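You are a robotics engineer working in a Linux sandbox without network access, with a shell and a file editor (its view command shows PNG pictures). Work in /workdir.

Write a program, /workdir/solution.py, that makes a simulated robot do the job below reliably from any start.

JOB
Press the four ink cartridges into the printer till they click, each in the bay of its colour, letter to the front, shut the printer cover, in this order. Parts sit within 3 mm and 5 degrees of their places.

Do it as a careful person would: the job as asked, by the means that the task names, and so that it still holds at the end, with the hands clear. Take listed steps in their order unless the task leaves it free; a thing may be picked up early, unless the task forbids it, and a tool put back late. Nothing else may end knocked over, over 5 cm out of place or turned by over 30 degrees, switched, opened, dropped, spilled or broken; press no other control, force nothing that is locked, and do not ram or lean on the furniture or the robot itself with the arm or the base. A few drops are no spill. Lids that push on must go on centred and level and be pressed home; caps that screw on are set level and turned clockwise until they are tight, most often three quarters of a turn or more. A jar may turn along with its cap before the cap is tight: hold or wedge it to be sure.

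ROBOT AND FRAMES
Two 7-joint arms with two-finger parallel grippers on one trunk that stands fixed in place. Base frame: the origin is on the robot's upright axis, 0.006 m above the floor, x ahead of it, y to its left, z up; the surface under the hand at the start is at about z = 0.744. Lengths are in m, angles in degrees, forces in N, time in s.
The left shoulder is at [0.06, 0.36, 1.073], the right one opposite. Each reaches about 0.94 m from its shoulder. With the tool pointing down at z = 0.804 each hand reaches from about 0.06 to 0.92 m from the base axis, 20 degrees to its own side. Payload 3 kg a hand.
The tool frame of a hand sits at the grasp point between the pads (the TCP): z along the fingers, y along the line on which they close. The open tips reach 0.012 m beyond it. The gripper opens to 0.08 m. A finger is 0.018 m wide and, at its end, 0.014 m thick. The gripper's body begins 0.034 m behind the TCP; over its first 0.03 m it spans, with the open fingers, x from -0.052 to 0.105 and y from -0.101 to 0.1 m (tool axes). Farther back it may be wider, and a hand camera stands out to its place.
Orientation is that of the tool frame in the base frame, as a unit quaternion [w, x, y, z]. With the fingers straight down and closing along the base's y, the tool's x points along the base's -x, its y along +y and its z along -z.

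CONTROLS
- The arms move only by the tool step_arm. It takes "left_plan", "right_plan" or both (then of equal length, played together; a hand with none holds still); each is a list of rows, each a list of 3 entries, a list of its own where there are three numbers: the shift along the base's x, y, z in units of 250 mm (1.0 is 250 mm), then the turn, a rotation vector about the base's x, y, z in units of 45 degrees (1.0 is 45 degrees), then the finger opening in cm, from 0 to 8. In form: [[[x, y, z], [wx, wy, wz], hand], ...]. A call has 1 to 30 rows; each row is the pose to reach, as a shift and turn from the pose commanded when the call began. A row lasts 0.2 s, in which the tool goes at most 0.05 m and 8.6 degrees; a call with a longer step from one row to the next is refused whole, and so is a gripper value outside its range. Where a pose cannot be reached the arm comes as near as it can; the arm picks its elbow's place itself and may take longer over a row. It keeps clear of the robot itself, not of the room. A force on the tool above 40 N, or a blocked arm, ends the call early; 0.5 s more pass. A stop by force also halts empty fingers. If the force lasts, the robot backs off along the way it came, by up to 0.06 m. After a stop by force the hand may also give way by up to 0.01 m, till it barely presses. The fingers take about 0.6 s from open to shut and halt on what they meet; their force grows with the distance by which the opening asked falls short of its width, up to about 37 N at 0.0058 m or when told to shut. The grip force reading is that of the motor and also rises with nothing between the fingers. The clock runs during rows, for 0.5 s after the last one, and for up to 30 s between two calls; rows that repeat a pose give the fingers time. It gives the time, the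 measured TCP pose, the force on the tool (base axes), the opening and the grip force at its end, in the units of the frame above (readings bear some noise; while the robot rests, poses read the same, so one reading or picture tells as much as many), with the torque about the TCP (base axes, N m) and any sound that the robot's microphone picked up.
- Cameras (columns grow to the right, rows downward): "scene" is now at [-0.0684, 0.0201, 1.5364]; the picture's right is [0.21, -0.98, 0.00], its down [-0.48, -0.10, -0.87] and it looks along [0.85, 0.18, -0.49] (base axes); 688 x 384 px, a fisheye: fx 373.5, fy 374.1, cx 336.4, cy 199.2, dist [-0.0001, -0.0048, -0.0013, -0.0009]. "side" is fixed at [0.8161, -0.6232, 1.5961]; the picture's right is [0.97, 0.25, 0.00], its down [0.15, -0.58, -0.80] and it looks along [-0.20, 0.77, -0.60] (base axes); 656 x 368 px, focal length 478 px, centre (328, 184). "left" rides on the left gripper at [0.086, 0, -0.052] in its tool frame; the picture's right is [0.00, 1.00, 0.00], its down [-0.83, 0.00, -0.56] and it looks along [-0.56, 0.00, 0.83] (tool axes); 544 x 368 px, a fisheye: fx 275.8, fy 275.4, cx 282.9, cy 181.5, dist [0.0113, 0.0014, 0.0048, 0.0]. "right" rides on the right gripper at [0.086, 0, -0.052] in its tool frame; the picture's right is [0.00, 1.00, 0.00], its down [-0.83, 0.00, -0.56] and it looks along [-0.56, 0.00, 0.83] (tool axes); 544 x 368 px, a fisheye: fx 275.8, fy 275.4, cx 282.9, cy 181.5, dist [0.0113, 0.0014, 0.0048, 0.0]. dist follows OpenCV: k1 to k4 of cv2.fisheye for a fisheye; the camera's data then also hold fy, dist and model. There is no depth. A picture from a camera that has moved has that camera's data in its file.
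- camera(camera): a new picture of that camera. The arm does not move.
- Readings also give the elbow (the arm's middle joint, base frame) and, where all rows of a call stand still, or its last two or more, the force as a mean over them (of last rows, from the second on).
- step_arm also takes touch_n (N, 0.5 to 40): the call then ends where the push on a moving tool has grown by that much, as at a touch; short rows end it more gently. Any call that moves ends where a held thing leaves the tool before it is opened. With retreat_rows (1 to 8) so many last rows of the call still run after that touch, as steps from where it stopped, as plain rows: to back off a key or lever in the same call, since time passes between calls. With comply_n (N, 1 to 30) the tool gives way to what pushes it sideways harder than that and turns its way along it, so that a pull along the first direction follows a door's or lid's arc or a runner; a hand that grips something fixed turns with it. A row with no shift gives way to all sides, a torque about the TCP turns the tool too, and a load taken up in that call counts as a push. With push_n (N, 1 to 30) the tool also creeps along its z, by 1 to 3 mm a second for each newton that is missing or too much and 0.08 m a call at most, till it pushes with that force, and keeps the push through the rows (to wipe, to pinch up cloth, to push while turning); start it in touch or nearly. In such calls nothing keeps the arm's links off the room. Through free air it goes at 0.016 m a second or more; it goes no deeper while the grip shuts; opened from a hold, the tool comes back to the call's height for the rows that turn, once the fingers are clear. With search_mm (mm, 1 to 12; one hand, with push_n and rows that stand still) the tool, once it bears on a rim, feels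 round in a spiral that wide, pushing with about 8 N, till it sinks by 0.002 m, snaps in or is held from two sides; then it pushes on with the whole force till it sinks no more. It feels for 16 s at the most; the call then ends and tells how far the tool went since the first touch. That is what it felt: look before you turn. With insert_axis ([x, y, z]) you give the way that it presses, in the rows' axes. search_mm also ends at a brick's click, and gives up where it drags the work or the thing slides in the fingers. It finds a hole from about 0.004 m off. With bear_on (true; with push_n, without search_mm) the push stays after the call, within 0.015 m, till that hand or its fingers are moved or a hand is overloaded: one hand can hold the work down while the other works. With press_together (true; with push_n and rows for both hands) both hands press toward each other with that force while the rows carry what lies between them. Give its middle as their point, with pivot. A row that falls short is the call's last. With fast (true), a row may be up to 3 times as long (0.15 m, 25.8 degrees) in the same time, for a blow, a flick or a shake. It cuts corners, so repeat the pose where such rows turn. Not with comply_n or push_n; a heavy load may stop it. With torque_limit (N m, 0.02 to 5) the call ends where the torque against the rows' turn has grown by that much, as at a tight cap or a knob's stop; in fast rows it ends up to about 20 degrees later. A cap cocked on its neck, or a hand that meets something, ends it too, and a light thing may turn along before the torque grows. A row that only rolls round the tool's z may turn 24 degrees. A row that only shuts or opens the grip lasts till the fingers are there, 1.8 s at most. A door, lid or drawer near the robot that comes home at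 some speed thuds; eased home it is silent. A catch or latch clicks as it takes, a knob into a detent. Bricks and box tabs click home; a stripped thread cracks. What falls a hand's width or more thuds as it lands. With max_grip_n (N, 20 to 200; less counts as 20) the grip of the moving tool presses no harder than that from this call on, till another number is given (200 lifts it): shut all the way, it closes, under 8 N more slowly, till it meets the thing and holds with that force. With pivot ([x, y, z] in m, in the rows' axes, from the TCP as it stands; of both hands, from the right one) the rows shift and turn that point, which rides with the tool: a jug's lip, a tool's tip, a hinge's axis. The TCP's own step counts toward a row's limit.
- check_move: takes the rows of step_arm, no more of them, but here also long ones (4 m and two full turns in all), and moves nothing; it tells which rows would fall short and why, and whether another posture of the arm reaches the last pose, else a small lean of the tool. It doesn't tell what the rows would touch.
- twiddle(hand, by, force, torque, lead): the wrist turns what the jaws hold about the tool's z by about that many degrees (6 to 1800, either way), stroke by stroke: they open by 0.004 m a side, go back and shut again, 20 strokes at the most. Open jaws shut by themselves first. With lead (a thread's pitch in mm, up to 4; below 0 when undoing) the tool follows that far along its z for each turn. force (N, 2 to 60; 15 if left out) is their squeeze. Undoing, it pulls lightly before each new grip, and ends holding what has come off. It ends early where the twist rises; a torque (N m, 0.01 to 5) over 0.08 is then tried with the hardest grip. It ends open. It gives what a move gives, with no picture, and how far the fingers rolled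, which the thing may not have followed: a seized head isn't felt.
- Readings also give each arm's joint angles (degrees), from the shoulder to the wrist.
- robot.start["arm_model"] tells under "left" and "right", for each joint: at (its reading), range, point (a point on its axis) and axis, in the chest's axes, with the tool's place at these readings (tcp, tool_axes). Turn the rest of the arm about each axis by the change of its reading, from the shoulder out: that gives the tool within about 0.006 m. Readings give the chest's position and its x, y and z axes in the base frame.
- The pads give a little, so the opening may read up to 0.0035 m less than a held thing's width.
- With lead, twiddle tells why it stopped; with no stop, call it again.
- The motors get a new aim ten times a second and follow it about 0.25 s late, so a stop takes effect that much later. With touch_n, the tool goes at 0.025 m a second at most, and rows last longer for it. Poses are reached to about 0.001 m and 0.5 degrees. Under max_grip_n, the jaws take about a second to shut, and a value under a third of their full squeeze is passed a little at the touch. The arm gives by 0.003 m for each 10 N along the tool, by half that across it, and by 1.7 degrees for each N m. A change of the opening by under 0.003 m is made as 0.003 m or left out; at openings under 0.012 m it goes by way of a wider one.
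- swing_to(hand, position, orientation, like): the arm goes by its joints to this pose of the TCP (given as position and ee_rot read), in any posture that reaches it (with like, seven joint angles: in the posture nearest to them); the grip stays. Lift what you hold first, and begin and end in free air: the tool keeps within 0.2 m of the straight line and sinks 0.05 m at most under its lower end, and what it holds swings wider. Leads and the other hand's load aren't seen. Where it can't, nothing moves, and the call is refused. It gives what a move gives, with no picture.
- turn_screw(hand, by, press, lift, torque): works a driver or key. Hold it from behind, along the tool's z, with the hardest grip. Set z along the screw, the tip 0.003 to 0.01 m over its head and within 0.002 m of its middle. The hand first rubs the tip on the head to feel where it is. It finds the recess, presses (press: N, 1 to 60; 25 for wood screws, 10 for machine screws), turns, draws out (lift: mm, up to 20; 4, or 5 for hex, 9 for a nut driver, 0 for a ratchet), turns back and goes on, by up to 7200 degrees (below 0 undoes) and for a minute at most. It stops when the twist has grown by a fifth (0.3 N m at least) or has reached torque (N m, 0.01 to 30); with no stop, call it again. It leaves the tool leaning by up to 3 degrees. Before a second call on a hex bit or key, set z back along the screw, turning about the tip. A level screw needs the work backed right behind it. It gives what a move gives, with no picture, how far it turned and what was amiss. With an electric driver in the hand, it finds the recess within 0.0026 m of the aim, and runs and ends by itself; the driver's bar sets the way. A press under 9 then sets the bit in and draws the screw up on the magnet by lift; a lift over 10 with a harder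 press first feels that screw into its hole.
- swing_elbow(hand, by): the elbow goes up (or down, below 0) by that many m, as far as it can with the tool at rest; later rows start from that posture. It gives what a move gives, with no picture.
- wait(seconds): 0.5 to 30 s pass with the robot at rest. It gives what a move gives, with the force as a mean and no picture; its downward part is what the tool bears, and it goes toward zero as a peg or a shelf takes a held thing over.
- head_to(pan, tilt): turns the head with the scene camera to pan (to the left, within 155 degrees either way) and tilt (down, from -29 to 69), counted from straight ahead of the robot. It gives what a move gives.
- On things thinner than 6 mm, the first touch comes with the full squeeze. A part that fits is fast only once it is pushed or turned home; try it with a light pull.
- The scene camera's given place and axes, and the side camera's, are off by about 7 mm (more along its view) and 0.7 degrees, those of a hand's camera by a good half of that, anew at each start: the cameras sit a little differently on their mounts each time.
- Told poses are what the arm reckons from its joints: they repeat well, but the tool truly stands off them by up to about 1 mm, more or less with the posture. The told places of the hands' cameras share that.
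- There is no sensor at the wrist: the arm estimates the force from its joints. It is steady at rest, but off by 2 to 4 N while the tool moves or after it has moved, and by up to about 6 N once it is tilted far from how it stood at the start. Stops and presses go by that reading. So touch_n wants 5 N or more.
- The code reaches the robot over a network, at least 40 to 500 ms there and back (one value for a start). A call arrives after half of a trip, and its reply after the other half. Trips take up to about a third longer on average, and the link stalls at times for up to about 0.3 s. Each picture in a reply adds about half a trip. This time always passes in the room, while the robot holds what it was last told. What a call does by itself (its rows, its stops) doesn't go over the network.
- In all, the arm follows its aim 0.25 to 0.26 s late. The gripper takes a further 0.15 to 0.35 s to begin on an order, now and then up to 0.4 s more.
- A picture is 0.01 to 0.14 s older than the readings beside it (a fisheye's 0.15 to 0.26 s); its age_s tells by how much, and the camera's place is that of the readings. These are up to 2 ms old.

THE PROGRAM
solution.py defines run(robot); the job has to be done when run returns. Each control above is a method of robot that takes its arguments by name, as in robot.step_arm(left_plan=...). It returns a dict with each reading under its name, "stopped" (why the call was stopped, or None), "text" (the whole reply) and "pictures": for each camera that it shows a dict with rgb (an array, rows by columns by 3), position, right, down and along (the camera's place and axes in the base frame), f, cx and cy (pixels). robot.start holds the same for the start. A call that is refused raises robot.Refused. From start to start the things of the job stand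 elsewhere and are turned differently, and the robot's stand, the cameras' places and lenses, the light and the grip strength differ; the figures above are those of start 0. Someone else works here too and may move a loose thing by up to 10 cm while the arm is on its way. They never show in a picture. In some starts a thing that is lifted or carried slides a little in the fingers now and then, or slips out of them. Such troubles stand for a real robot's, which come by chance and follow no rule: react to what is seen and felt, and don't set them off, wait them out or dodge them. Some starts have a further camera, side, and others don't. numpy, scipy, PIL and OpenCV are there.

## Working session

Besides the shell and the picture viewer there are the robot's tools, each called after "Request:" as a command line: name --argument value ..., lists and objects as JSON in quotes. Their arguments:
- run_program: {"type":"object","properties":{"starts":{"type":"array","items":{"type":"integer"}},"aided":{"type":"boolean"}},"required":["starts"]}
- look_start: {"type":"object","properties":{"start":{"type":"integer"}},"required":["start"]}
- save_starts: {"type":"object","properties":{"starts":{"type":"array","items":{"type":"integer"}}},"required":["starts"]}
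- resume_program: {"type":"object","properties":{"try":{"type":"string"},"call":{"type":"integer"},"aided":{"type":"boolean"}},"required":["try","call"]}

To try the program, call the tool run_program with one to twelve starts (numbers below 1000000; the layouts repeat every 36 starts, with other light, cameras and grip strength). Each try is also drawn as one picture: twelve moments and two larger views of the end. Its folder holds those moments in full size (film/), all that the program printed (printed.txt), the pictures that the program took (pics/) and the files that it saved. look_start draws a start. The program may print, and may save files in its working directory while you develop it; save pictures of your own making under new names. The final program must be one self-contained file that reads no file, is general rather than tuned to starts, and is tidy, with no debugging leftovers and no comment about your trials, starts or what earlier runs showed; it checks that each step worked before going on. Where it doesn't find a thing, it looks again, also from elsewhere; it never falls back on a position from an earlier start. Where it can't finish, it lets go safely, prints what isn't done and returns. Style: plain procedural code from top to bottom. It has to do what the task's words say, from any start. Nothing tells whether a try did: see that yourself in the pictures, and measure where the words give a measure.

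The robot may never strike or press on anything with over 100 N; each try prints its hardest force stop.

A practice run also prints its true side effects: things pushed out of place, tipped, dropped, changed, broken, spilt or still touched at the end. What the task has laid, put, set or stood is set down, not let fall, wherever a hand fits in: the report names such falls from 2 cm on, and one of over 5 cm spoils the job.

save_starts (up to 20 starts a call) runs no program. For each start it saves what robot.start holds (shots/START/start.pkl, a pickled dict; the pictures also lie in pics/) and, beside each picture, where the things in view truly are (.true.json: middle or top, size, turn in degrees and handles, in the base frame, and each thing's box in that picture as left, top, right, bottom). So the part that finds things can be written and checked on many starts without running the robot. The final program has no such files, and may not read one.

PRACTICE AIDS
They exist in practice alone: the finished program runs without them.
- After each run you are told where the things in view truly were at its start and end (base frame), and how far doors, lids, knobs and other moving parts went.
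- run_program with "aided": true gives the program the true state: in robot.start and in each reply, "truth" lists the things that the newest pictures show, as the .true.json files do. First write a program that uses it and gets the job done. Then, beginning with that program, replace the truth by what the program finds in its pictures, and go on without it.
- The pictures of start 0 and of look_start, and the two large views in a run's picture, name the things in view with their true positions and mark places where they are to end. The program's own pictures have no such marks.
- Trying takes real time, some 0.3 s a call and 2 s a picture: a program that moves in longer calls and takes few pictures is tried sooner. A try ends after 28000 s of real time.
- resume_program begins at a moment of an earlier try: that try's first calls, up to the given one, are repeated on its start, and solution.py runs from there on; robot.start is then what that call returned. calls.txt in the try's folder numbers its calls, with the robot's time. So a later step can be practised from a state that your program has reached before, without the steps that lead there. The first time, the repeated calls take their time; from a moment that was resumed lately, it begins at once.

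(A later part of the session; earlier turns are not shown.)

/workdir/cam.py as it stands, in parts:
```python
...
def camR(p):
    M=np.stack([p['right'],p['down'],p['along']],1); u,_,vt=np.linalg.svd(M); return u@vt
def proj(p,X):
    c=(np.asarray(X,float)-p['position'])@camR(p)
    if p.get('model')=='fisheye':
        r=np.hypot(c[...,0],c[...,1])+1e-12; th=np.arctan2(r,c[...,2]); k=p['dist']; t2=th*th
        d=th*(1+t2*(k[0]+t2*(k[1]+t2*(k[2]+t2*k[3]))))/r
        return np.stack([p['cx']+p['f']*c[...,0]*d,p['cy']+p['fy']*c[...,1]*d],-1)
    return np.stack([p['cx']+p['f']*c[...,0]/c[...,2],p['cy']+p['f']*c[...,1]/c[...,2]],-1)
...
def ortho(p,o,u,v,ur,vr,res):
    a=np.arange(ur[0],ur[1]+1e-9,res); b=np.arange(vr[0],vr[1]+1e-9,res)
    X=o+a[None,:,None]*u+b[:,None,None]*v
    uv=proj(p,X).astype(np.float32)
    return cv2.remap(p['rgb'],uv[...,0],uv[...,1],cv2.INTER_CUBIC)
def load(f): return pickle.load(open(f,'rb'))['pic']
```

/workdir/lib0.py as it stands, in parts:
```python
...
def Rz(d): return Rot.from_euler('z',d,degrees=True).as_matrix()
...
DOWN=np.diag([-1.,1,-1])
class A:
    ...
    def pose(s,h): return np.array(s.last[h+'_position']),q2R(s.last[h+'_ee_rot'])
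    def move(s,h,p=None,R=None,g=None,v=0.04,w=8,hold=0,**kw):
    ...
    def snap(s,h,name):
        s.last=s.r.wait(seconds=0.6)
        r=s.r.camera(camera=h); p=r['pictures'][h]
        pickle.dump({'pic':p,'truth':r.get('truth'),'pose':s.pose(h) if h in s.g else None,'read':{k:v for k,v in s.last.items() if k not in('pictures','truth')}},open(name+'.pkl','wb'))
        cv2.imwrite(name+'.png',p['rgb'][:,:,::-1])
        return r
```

View /workdir/v/a.png

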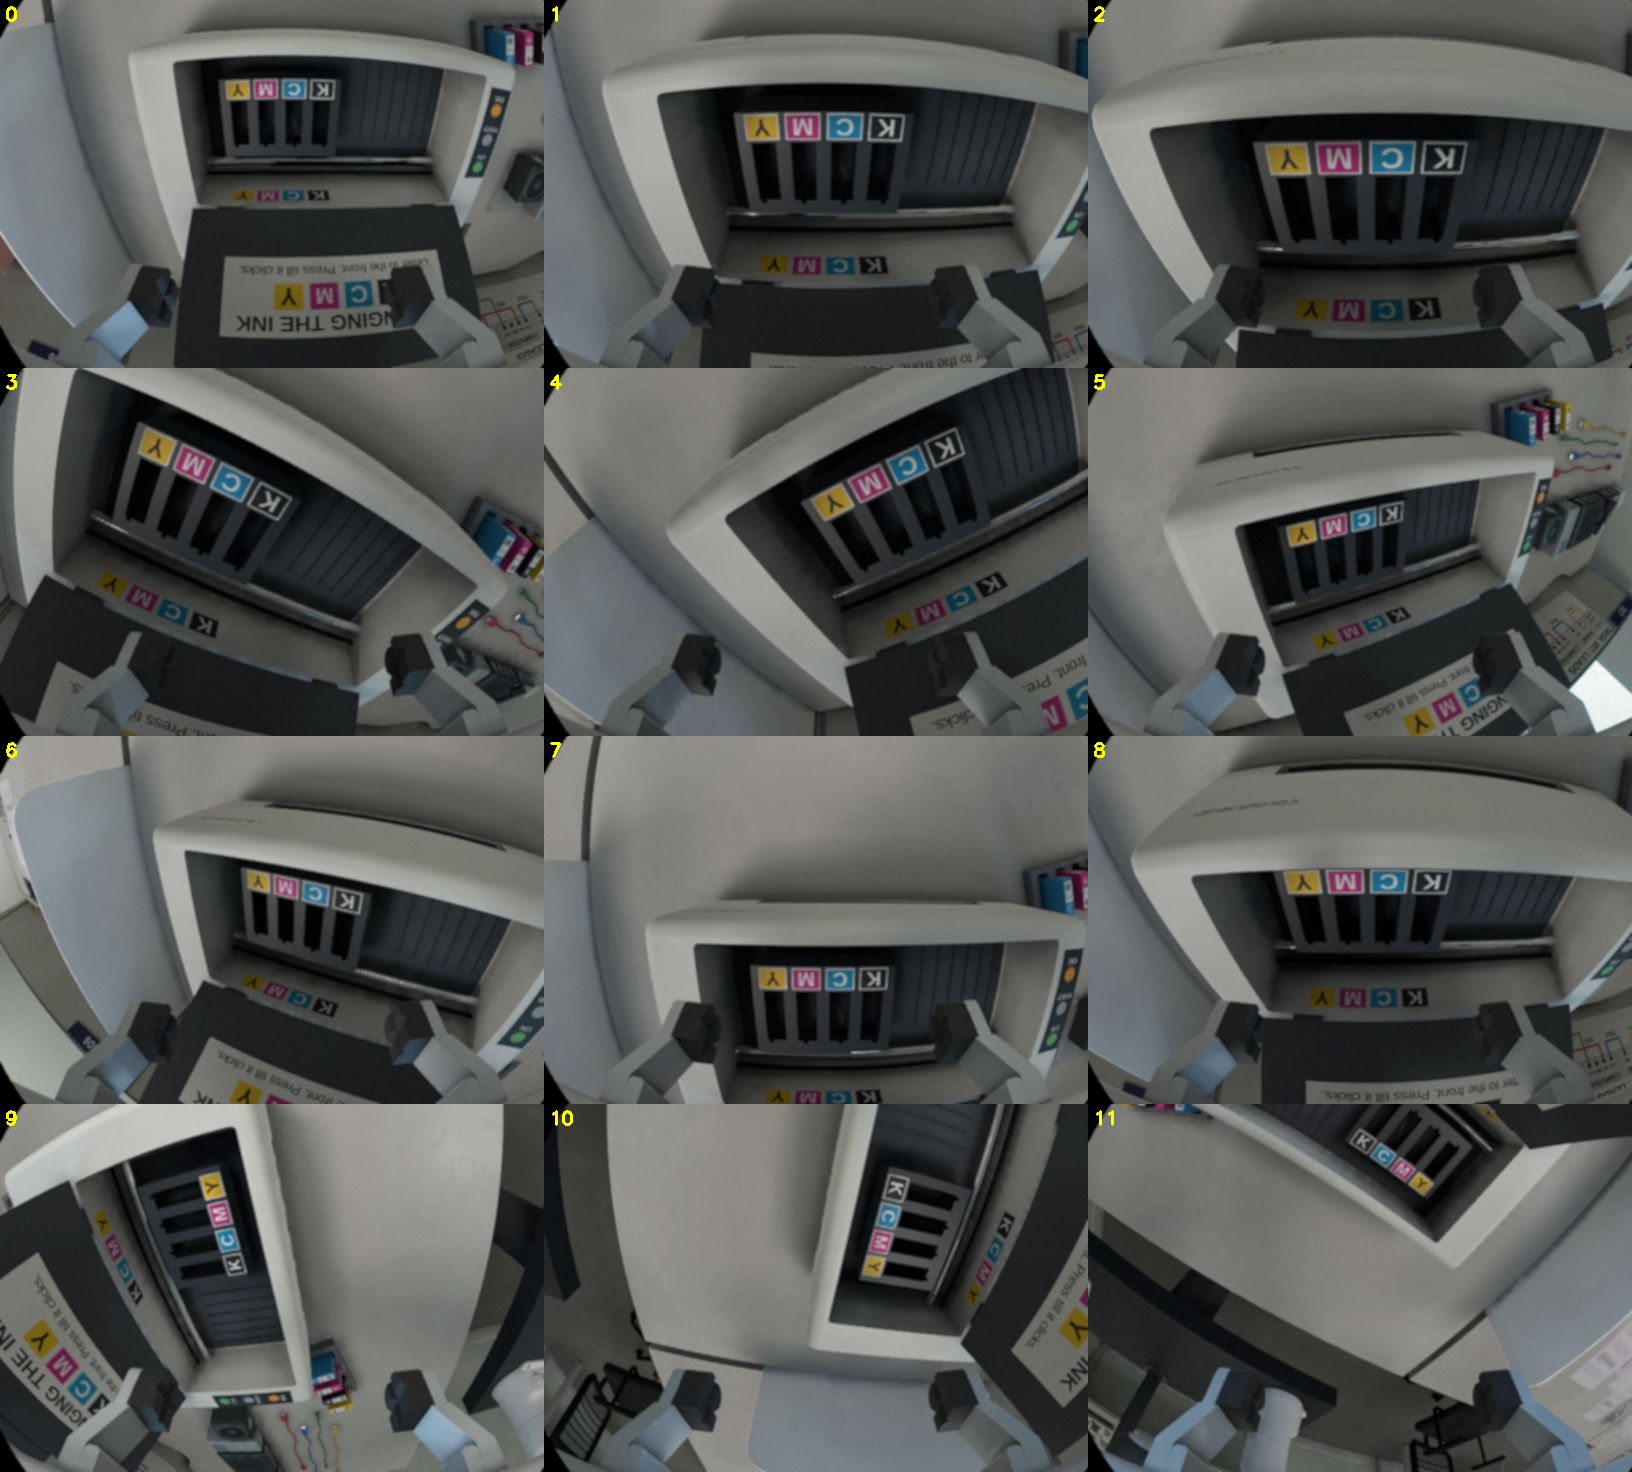

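```bash
cd /workdir; cat > ba0.py <<'E'
from cam import *
from scipy.optimize import least_squares
d='runs/005_start0/'
D=[pickle.load(open(d+f'p{k}.pkl','rb')) for k in range(13)]
MR=Rot.from_euler('xyz',[-34.2,0,90],degrees=True).as_matrix(); MT=np.array([0.0865,0,-0.052])
def withmount(r,m,own=True):
    p=dict(r['pic'])
    if own: t,R=r['pose']
    else:
        R=camR(p)@MR.T; t=p['position']-R@MT
    C=R@Rot.from_rotvec(m[3:6]).as_matrix()@MR
    p['position']=t+R@(MT+m[:3]); p['right'],p['down'],p['along']=C.T
    return p
obs={0:[(322,89),(294,89),(265,89),(237,90)],1:[(885,127),(845,127),(803,127),(762,127)],2:[(1443,158),(1391,158),(1339,158),(1288,158)],
3:[(270,500),(232,483),(194,464),(156,447)],4:[(945,448),(909,465),(870,483),(832,502)],5:[(1391,514),(1362,520),(1333,527),(1302,534)],6:[(348,902),(317,895),(287,887),(258,881)],
7:[(873,978),(840,978),(806,979),(772,979)],9:[(234,1264),(227,1240),(220,1214),(211,1187)],10:[(896,1189),(888,1216),(880,1242),(872,1266)],11:[(1363,1141),(1383,1156),(1403,1171),(1422,1184)]}
piv=np.array([0.825,-0.113,0.883]); Q=Rz(4.5)
if __name__=='__main__':
  for own in (True,False):
    def res(x):
        out=[]
        for k,o in obs.items():
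            p=withmount(D[k],x[:6],own)
            out.append(proj(p,x[6:].reshape(4,3))-(np.array(o)-[544*(k%3),368*(k//3)]))
        return np.array(out).ravel()
    x0=np.r_[np.zeros(6),np.array([piv+Q@[-0.11,-0.015-0.025*i,-0.04] for i in range(4)]).ravel()]
    s=least_squares(res,x0); print(own,np.sqrt(np.mean(s.fun**2)),s.x[:3]*1000,np.degrees(s.x[3:6])); print((s.x[6:].reshape(4,3)-piv)@Q*1000)
    print(np.round(s.fun.reshape(-1,4,2).mean(1),1).tolist())
E
python3 ba0.py
```

```text
True 0.6409532456771151 [-4.97375876  1.21672858  6.09085445] [-0.09264335  0.46738432  0.02789595]
[[-106.3776656   -12.13545043  -43.3965995 ]
 [-106.08914235  -38.04793503  -43.61626818]
 [-106.57664343  -64.18338822  -42.86293354]
 [-106.63202533  -90.35683223  -42.54518667]]
[[0.4, 0.4], [-0.3, 0.1], [0.3, -0.1], [-0.1, 0.1], [-0.2, 0.5], [-0.2, -0.9], [-0.5, -0.9], [0.1, 0.7], [0.3, 0.2], [0.3, 0.1], [-0.3, -0.3]]
False 0.5873083515837324 [-4.94313142  0.48824449  7.23800549] [-0.20780427  0.36441549  0.00093607]
[[-106.62162961  -12.36081472  -43.30949146]
 [-106.34615033  -38.18814446  -43.56198294]
 [-106.82481417  -64.23482723  -42.89593392]
 [-106.84375399  -90.34424989  -42.73282176]]
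[[0.4, 0.4], [-0.1, -0.1], [0.3, -0.0], [-0.1, 0.2], [-0.2, 0.3], [-0.0, -0.4], [-0.4, -0.6], [-0.1, 0.6], [0.4, -0.1], [0.0, -0.0], [-0.2, -0.3]]
```

```bash
cd /workdir; python3 -c "
from cam import *
d='runs/005_start0/'
for n in [f'p{k}' for k in range(13)]+['f0','f2.4','f5','f8']+[f'c{k}' for k in range(10)]:
    r=pickle.load(open(d+n+'.pkl','rb')); p=r['pic']; t,R=r['pose']
    print(n,np.round((p['position']-t)@R*1000,1), np.round(Rot.from_matrix(R.T@camR(p)).as_euler('xyz',degrees=True),2), r['read']['right_ee_rot'])
"
```

```text
p0 [ 86.7  -0.1 -52.6] [-3.410e+01  4.000e-02  8.995e+01] [0.001, -0.038, 0.999, -0.001]
p1 [ 86.7   0.2 -52.6] [-3.420e+01 -1.000e-02  9.005e+01] [-0.001, -0.043, 0.999, -0.001]
p2 [ 86.5   0.4 -52.2] [-3.417e+01  6.000e-02  9.009e+01] [-0.001, -0.039, 0.999, 0.003]
p3 [ 86.7   0.5 -52.7] [-3.415e+01 -1.000e-02  9.009e+01] [0.001, -0.296, 0.955, -0.001]
p4 [ 86.7   0.2 -52.6] [-3.419e+01  6.000e-02  9.000e+01] [0.001, 0.217, 0.976, 0.001]
p5 [ 86.8  -0.1 -52.8] [-3.406e+01  3.000e-02  8.999e+01] [-0.01, -0.035, 0.975, 0.217]
p6 [ 86.6  -0.1 -52.4] [-3.410e+01  5.000e-02  8.996e+01] [0.009, -0.039, 0.975, -0.219]
p7 [ 86.4   0.1 -52.5] [-3.418e+01  8.000e-02  8.998e+01] [-0.216, -0.041, 0.976, -0.007]
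p8 [ 86.3   0.1 -52.8] [-3.41e+01 -2.00e-02  9.00e+01] [0.104, -0.039, 0.994, 0.005]
p9 [ 86.6   0.1 -52.5] [-34.2   -0.    89.97] [0.0, -0.672, 0.74, -0.002]
p10 [ 86.3   0.  -52.6] [-3.418e+01  4.000e-02  8.991e+01] [-0.001, 0.612, 0.791, -0.001]
p11 [ 86.8   0.2 -52.5] [-3.424e+01 -5.000e-02  8.998e+01] [0.002, 0.938, 0.347, -0.002]
p12 [ 86.9   0.1 -52.5] [-3.417e+01  3.000e-02  9.002e+01] [-0.002, -0.04, 0.999, 0.001]
f0 [ 86.4   0.1 -52.4] [-3.417e+01 -2.000e-02  8.999e+01] [0.175, -0.004, 0.984, 0.001]
f2.4 [ 86.4   0.1 -52.4] [-3.417e+01 -2.000e-02  8.999e+01] [0.175, -0.004, 0.984, 0.001]
f5 [ 86.4   0.1 -52.4] [-3.418e+01 -2.000e-02  8.999e+01] [0.175, -0.004, 0.984, 0.001]
f8 [ 86.4   0.1 -52.4] [-3.418e+01 -2.000e-02  8.999e+01] [0.175, -0.004, 0.984, 0.001]
c0 [ 86.8   0.1 -52.4] [-3.419e+01  6.000e-02  8.997e+01] [-0.002, -0.172, 0.985, 0.002]
c1 [ 86.7   0.2 -52.3] [-3.410e+01  1.000e-02  9.007e+01] [0.001, -0.173, 0.985, 0.002]
c2 [ 86.6   0.1 -52.1] [-3.429e+01  8.000e-02  9.003e+01] [0.0, -0.177, 0.984, -0.003]
c3 [ 86.7   0.2 -52.6] [-3.421e+01 -4.000e-02  9.007e+01] [0.126, -0.17, 0.977, 0.025]
c4 [ 86.8   0.2 -52.7] [-3.423e+01  1.000e-02  9.009e+01] [-0.004, 0.767, -0.642, -0.002]
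c5 [ 86.6   0.1 -52.4] [-3.432e+01  4.000e-02  9.007e+01] [0.0, 0.996, -0.087, 0.002]
c6 [ 86.7   0.3 -52.5] [-3.426e+01 -8.000e-02  8.995e+01] [0.001, 0.985, 0.174, 0.001]
c7 [ 86.9   0.  -52.5] [-3.425e+01 -1.000e-02  8.999e+01] [-0.002, 0.819, -0.574, 0.001]
c8 [ 86.7   0.2 -52.9] [-34.13   0.11  90.04] [0.002, -0.175, 0.985, -0.001]
c9 [ 86.6   0.3 -52.7] [-3.411e+01 -2.000e-02  9.003e+01] [0.002, 0.422, 0.906, 0.001]
```

```bash
cd /workdir; cat > ba1.py <<'E'
from ba0 import *
from scipy.ndimage import gaussian_filter
def grid(img,ur,vr,res,step=10,col=(255,255,0)):
    img=np.ascontiguousarray(img)
    for a in range(int(np.ceil(ur[0]*1000/step))*step,int(ur[1]*1000)+1,step):
        x=int(round((a/1000-ur[0])/res)); cv2.line(img,(x,0),(x,8),col,1); cv2.putText(img,str(a),(x+2,20),0,0.4,col,1)
    for b in range(int(np.ceil(vr[0]*1000/step))*step,int(vr[1]*1000)+1,step):
        y=int(round((b/1000-vr[0])/res)); cv2.line(img,(0,y),(8,y),col,1); cv2.putText(img,str(b),(10,y+4),0,0.4,col,1)
    return img
def gam(i,g=0.6): return (255*(np.clip(i,0,255)/255.)**g).astype(np.uint8)
if __name__=='__main__':
    ks=[0,1,2,3,4,5,6,7,9,10]
    def O(k,x,res=0.001,ur=(-0.06,0.06),vr=(-0.014,0.075)):
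        return ortho(withmount(D[k],x[:6],False),piv+Q@[-0.1065,-0.051,x[6]],-Q[:,1],Q[:,0],ur,vr,res).astype(float)
    def res(x):
        I=np.array([gaussian_filter(O(k,x,vr=(-0.014,0.014)),(1.0,1.0,0)) for k in ks]); I/=I.mean((1,2),keepdims=True)
        return (I-I.mean(0)).ravel()
    x=np.array([-0.0049,0.0005,0.0072,-0.0036,0.0064,0,-0.043])
    for it in range(8):
        r=res(x); J=np.stack([(res(x+e)-res(x-e))/2/np.linalg.norm(e) for e in np.diag([3e-4]*3+[2e-3]*3+[3e-4])],1)
        x-=np.linalg.lstsq(J,r,rcond=None)[0]; print(np.std(r),np.round(x[:3]*1000,2),np.degrees(x[3:6]).round(2),x[6])
    np.save('mount0.npy',x)
    ur=(-0.065,0.065);vr=(-0.02,0.08)
    ims=[grid(gam(O(k,x,0.0002,ur,vr)),ur,vr,0.0002) for k in (2,7,9)]
    ims.append(grid(gam(np.mean([O(k,x,0.0002,ur,vr) for k in (1,2,3,4,7)],0)),ur,vr,0.0002))
    cv2.imwrite('v/a.png',np.vstack([np.hstack(ims[:2]),np.hstack(ims[2:])])[:,:,::-1])
E
python3 ba1.py
```

```text
0.10612638230123628 [-4.38  0.83  6.93] [-0.17  0.07  0.08] -0.04193126163713502
0.0878470479540987 [-4.4   0.92  7.03] [-0.15  0.08  0.09] -0.041871383856188736
0.08753797969263297 [-4.39  0.93  7.07] [-0.15  0.07  0.09] -0.0418446958155977
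0.08753560910743632 [-4.38  0.94  7.09] [-0.15  0.07  0.09] -0.041850333041954825
0.08755594829611014 [-4.38  0.93  7.08] [-0.15  0.07  0.09] -0.04184423524562093
0.087551544552474 [-4.38  0.94  7.09] [-0.15  0.07  0.09] -0.041845971703772
0.08755458485070214 [-4.38  0.94  7.09] [-0.15  0.07  0.09] -0.04184035211027304
0.08755709261393863 [-4.38  0.95  7.09] [-0.14  0.07  0.09] -0.04184042232758566
```

View /workdir/v/a.png

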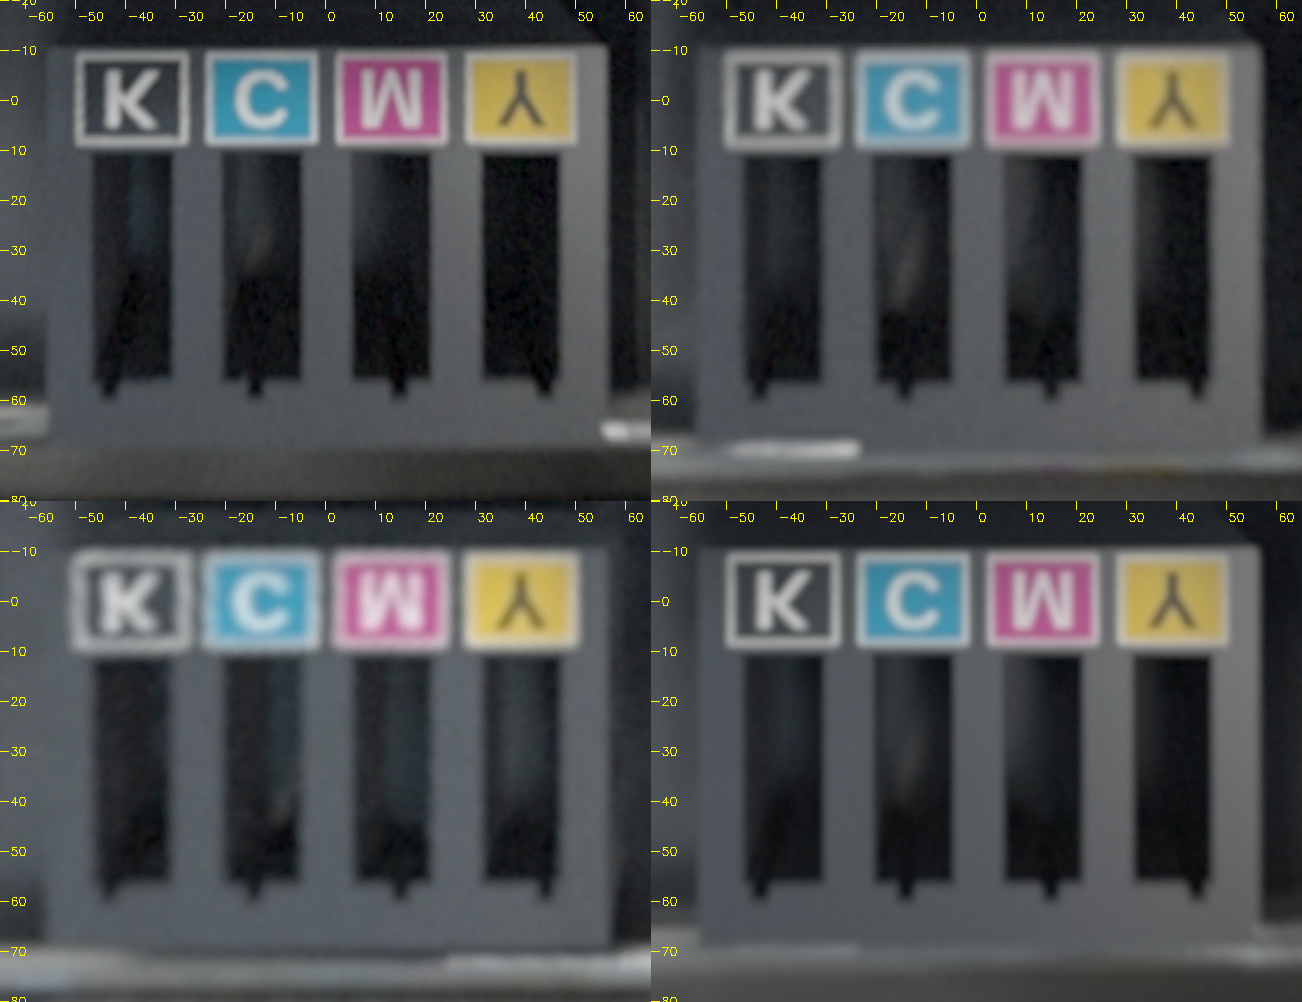

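```bash
cd /workdir; cat > ba2.py <<'E'
from ba1 import *
x=np.load('mount0.npy')
C=[withmount(pickle.load(open(d+f'c{k}.pkl','rb')),x[:6],False) for k in range(10)]
c=np.array([0.6175,0.153,0.805]); T=Rz(20)
if __name__=='__main__':
    ur=(-0.075,0.075);vr=(-0.04,0.04)
    ims=[grid(gam(ortho(C[k],c,-T[:,1],-T[:,0],ur,vr,0.0002),0.7),ur,vr,0.0002) for k in (2,6,4,1)]
    A=np.vstack([np.hstack(ims[:2]),np.hstack(ims[2:])])
    ur=(-0.075,0.075);vr=(-0.005,0.065)
    ims=[grid(gam(ortho(C[3],c-0.023*T[:,0],-T[:,1],-T[:,2],ur,vr,0.0002),0.7),ur,vr,0.0002),grid(gam(ortho(C[6],c+0.023*T[:,0],T[:,1],-T[:,2],ur,vr,0.0002),0.7),ur,vr,0.0002)]
    cv2.imwrite('v/a.png',np.vstack([A,np.hstack(ims)])[:,:,::-1])
E
python3 ba2.py
```

```text
(no output)
```

View /workdir/v/a.png

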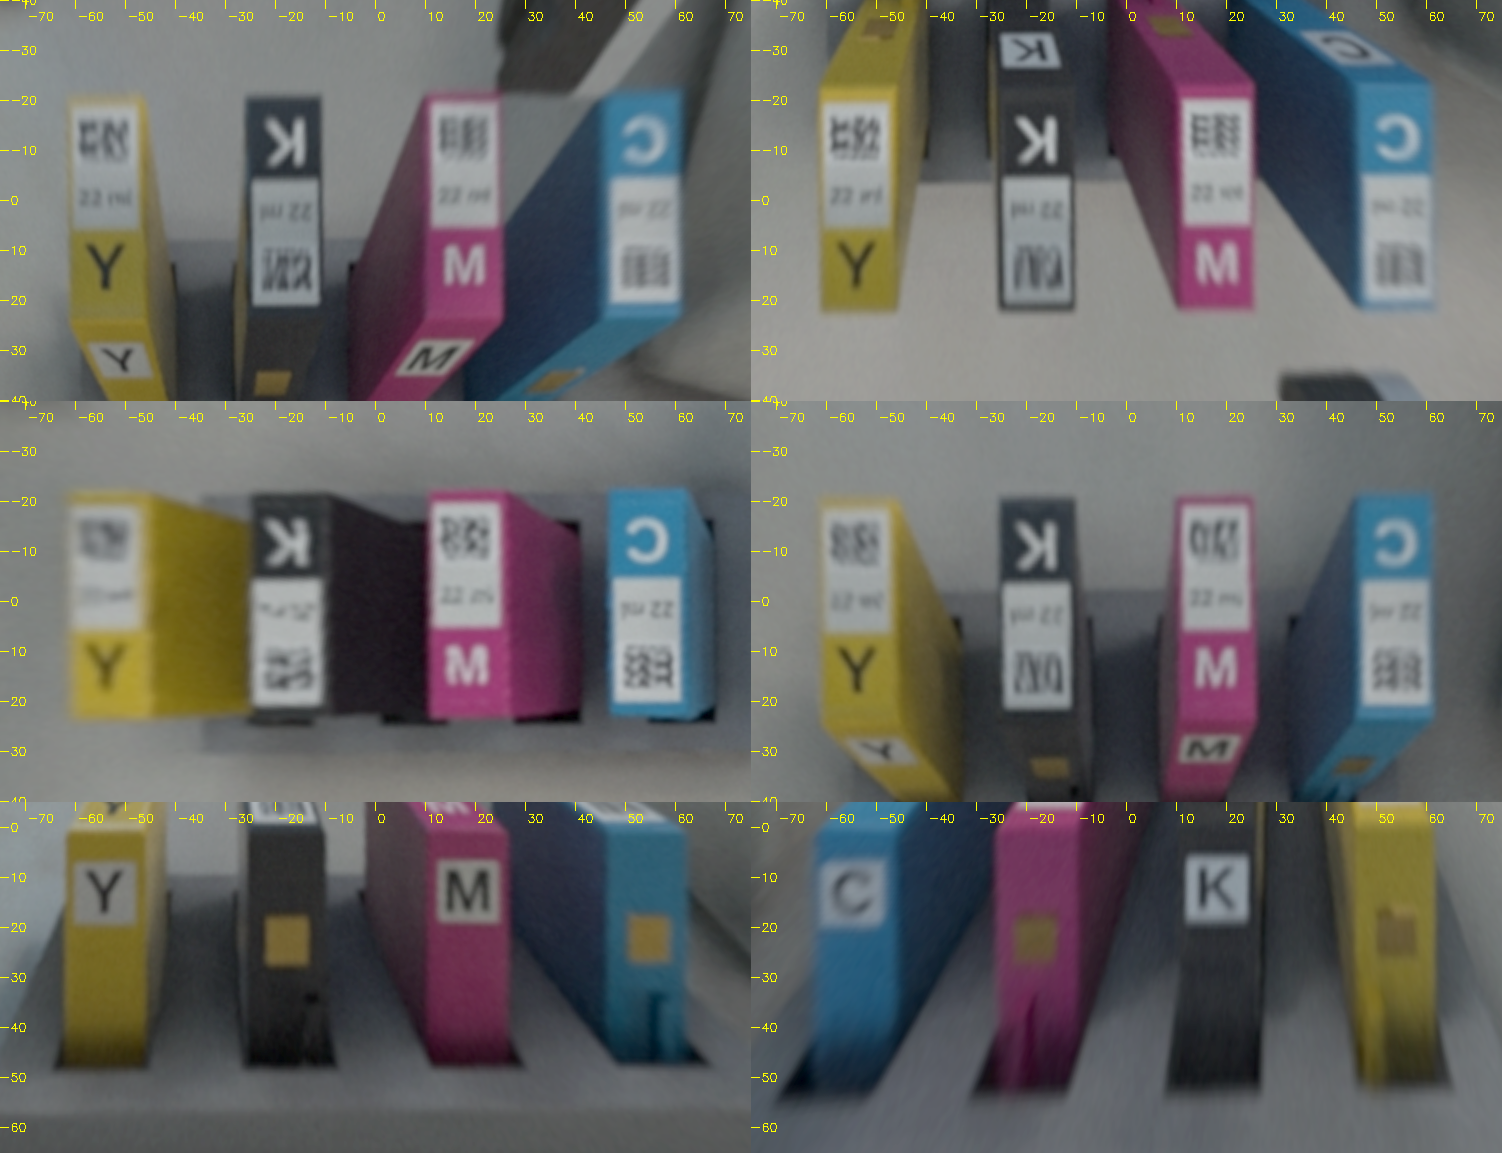

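```bash
cd /workdir; cat lib0.py > solution.py; cat >> solution.py <<'E'
def txt(r): print('   >>',r['text'].split('clock')[0].strip(),[ (k,v) for k,v in r.items() if 'sound' in k or 'heard' in k])
def carts(a,cam='scene'):
    r=a.r.camera(camera=cam)
    for t in r['truth']:
        if t['name']=='ink cartridge': print('     ',t['centre'],t['yaw'],t['tilt'])
def run(robot):
    a=A(robot)
    piv=np.array([0.825,-0.113,0.883]); P=Rz(4.5)
    c=np.array([0.6175,0.153,0.805]); Q=Rz(20)
    for name,cy,flip,by,off in (('M',-0.018,0,-0.064,[0,0]),('C',-0.054,180,-0.038,[0,0.0015]),('K',0.018,180,-0.012,[0.0015,0]),('Y',0.054,0,-0.090,[0.001,0.001])):
        top=c+Q@[0,cy,0]
        if flip: a.move('right',top+[-0.05,-0.05,0.2],Q@Rz(90)@DOWN)
        a.move('right',top+[0,0,0.15],Q@Rz(flip)@DOWN,g=2.3)
        a.move('right',top+[0,0,0.03],hold=2); a.snap('right',name+'0')
        a.move('right',top+[0,0,-0.002],Q@Rz(flip)@DOWN,v=0.01,touch_n=8)
        r=a.move('right',g=0,hold=3); txt(r); print(r['right_grip_force'])
        a.move('right',top+[0,0,0.05],v=0.01); a.snap('right',name+'1')
        a.move('right',[top[0],top[1],0.98])
        bay=piv+P@[-0.073+off[0],by+off[1],-0.042]
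        if flip: a.move('right',[0.6,-0.03,0.98],Rz(95)@DOWN)
        a.move('right',[bay[0],bay[1],0.98],P@DOWN)
        a.move('right',bay+[0,0,0.054+0.005],P@DOWN,hold=3); a.snap('right',name+'2')
        r=a.move('right',bay+[0,0,0.054-0.015],P@DOWN,v=0.002,touch_n=6); txt(r)
        print('depth',bay[2]+0.054-a.pose('right')[0][2])
        if r['stopped']:
            r=a.last=robot.step_arm(right_plan=[[[0,0,0],[0,0,0],0]]*3,push_n=8,search_mm=3); txt(r)
            print('depth',bay[2]+0.054-a.pose('right')[0][2],(a.pose('right')[0]-bay)@P,r['right_force'],r['clock'])
        for i in range(3):
            r=a.move('right',a.pose('right')[0]+[0,0,-0.012],v=0.002,touch_n=6); txt(r)
            print('depth',bay[2]+0.054-a.pose('right')[0][2],(a.pose('right')[0]-bay)@P)
            if r['stopped']: break
        a.snap('right',name+'3'); carts(a,'right')
        a.move('right',g=2.4,hold=3)
        a.move('right',a.pose('right')[0]+[0,0,0.03],v=0.01); a.move('right',g=0,hold=2); carts(a,'right')
        for f in (6,12,18,25):
            r=a.move('right',a.pose('right')[0]+[0,0,-0.035],v=0.002,touch_n=f); txt(r)
            print('top',a.pose('right')[0][2]-0.012-bay[2])
            carts(a,'right')
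            a.move('right',a.pose('right')[0]+[0,0,0.006],v=0.01)
        a.move('right',bay+[0,0,0.1],g=8); a.snap('right',name+'4')
        a.move('right',[0.6,-0.1,1.0])
E
```

```text
(no output)
```

Request:
run_program --starts '[0]' --aided true

```text
start 0: the program ran to its end; ended at 226 s after 166 calls; force stops 2, the hardest at 84 N; side effects: none; picture: runs/006_start0/film.png
truly, at the start (base frame, m): ink cartridge middle [0.61, 0.169, 0.777], turned 110.0 degrees; ink cartridge middle [0.635, 0.102, 0.777], turned 110.0 degrees; ink cartridge middle [0.625, 0.137, 0.777], turned -70.0 degrees; ink cartridge middle [0.6, 0.204, 0.777], turned -70.0 degrees; printer cover middle [0.853, -0.111, 0.956], turned to 112.1 degrees (shut 0.0, open 125.0)
truly, at the end (base frame, m): ink cartridge middle [0.755, -0.131, 0.844], turned -86.0 degrees; ink cartridge middle [0.635, 0.102, 0.777], turned 110.0 degrees; ink cartridge middle [0.625, 0.136, 0.777], turned -70.0 degrees; ink cartridge middle [0.761, -0.209, 0.844], turned -85.0 degrees; printer cover middle [0.854, -0.111, 0.956], turned to 112.8 degrees (shut 0.0, open 125.0); inkjet printer middle [0.796, -0.116, 0.811], turned -86.0 degrees; cartridge holder middle [0.617, 0.153, 0.753], turned -70.0 degrees
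truly, parts that move: printer cover turns from 0 (shut) to 125 (open) degrees: 112.1 at the start, 112.1 to 112.8 on the way, 112.8 at the end; end desk cable flap turns from 0 (shut) to 95 (open) degrees: -0 at the start, -0 to -0 on the way, -0 at the end
      [0.761, -0.209, 0.852] -85.0 0
right to [ 0.7601 -0.2082  0.8988] at [ 0.7591 -0.2084  0.8986] rot err 0.00 F [-0.1, -2.1, -0.4] w 0.0 stop None t 210.7 [9.7, 40.1, 3.1, 85.5, -2.4, 54.4, 8.7]
right to [ 0.7591 -0.2084  0.8636] at [ 0.7598 -0.2085  0.8917] rot err 0.00 F [0.2, -2.6, 0.6] w 0.0 stop stopped in row 9 (right hand): the force on the tool changed by as much as was asked; the commanded pose now lies on the row's line, as far along as the tool got t 213.0 [9.8, 40.8, 3.1, 85.4, -2.5, 53.8, 8.7]
   >>  []
top 0.03870000000000007
      [0.755, -0.131, 0.844] -86.0 1
      [0.635, 0.102, 0.777] 110.0 0
      [0.625, 0.136, 0.777] -70.0 0
      [0.761, -0.209, 0.851] -85.0 0
right to [ 0.7598 -0.2085  0.8977] at [ 0.7595 -0.2086  0.8984] rot err 0.00 F [0.4, -0.6, 0.4] w 0.0 stop None t 213.9 [9.7, 40.2, 3.1, 85.3, -2.4, 54.4, 8.6]
right to [ 0.7595 -0.2086  0.8634] at [ 0.76   -0.2084  0.8903] rot err 0.00 F [1.6, -1.0, 1.4] w 0.0 stop stopped in row 10 (right hand): the force on the tool changed by as much as was asked; the commanded pose now lies on the row's line, as far along as the tool got t 216.6 [9.8, 41.0, 3.1, 85.2, -2.5, 53.7, 8.7]
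   >>  []
top 0.0373
      [0.755, -0.131, 0.844] -86.0 1
      [0.635, 0.102, 0.777] 110.0 0
      [0.625, 0.136, 0.777] -70.0 0
      [0.761, -0.209, 0.848] -85.0 1
right to [ 0.76   -0.2084  0.8963] at [ 0.7592 -0.2085  0.8967] rot err 0.00 F [-0.1, -0.7, -0.4] w 0.0 stop None t 217.5 [9.7, 40.3, 3.1, 85.5, -2.4, 54.2, 8.7]
right to [ 0.7592 -0.2085  0.8617] at [ 0.7597 -0.2084  0.8842] rot err 0.16 F [0.0, -0.7, 3.1] w 0.0 stop stopped in row 14 (right hand): the force on the tool changed by as much as was asked; the commanded pose now lies on the row's line, as far along as the tool got t 220.9 [9.8, 41.5, 3.0, 85.4, -2.5, 53.2, 8.7]
   >>  [('heard', 'snap')]
top 0.031200000000000006
      [0.755, -0.131, 0.844] -86.0 1
      [0.635, 0.102, 0.777] 110.0 0
      [0.625, 0.136, 0.777] -70.0 0
      [0.761, -0.209, 0.844] -85.0 0
right to [ 0.7597 -0.2084  0.8902] at [ 0.7596 -0.2085  0.8893] rot err 0.16 F [-1.0, -0.4, 0.5] w 0.0 stop None t 221.8 [9.8, 40.9, 3.1, 85.5, -2.4, 53.5, 8.7]
right to [ 0.7602 -0.2074  0.941 ] at [ 0.7596 -0.2071  0.942 ] rot err 0.23 F [2.1, -0.4, 0.5] w 0.0799 stop None t 223.3 [9.8, 36.9, 3.2, 84.3, -2.3, 58.5, 8.7]
right to [ 0.6 -0.1  1. ] at [ 0.6003 -0.1009  0.9987] rot err 0.20 F [1.3, -0.6, 2.5] w 0.0799 stop None t 226.4 [18.4, 12.9, 7.6, 112.9, -2.2, 54.1, 22.3]
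```

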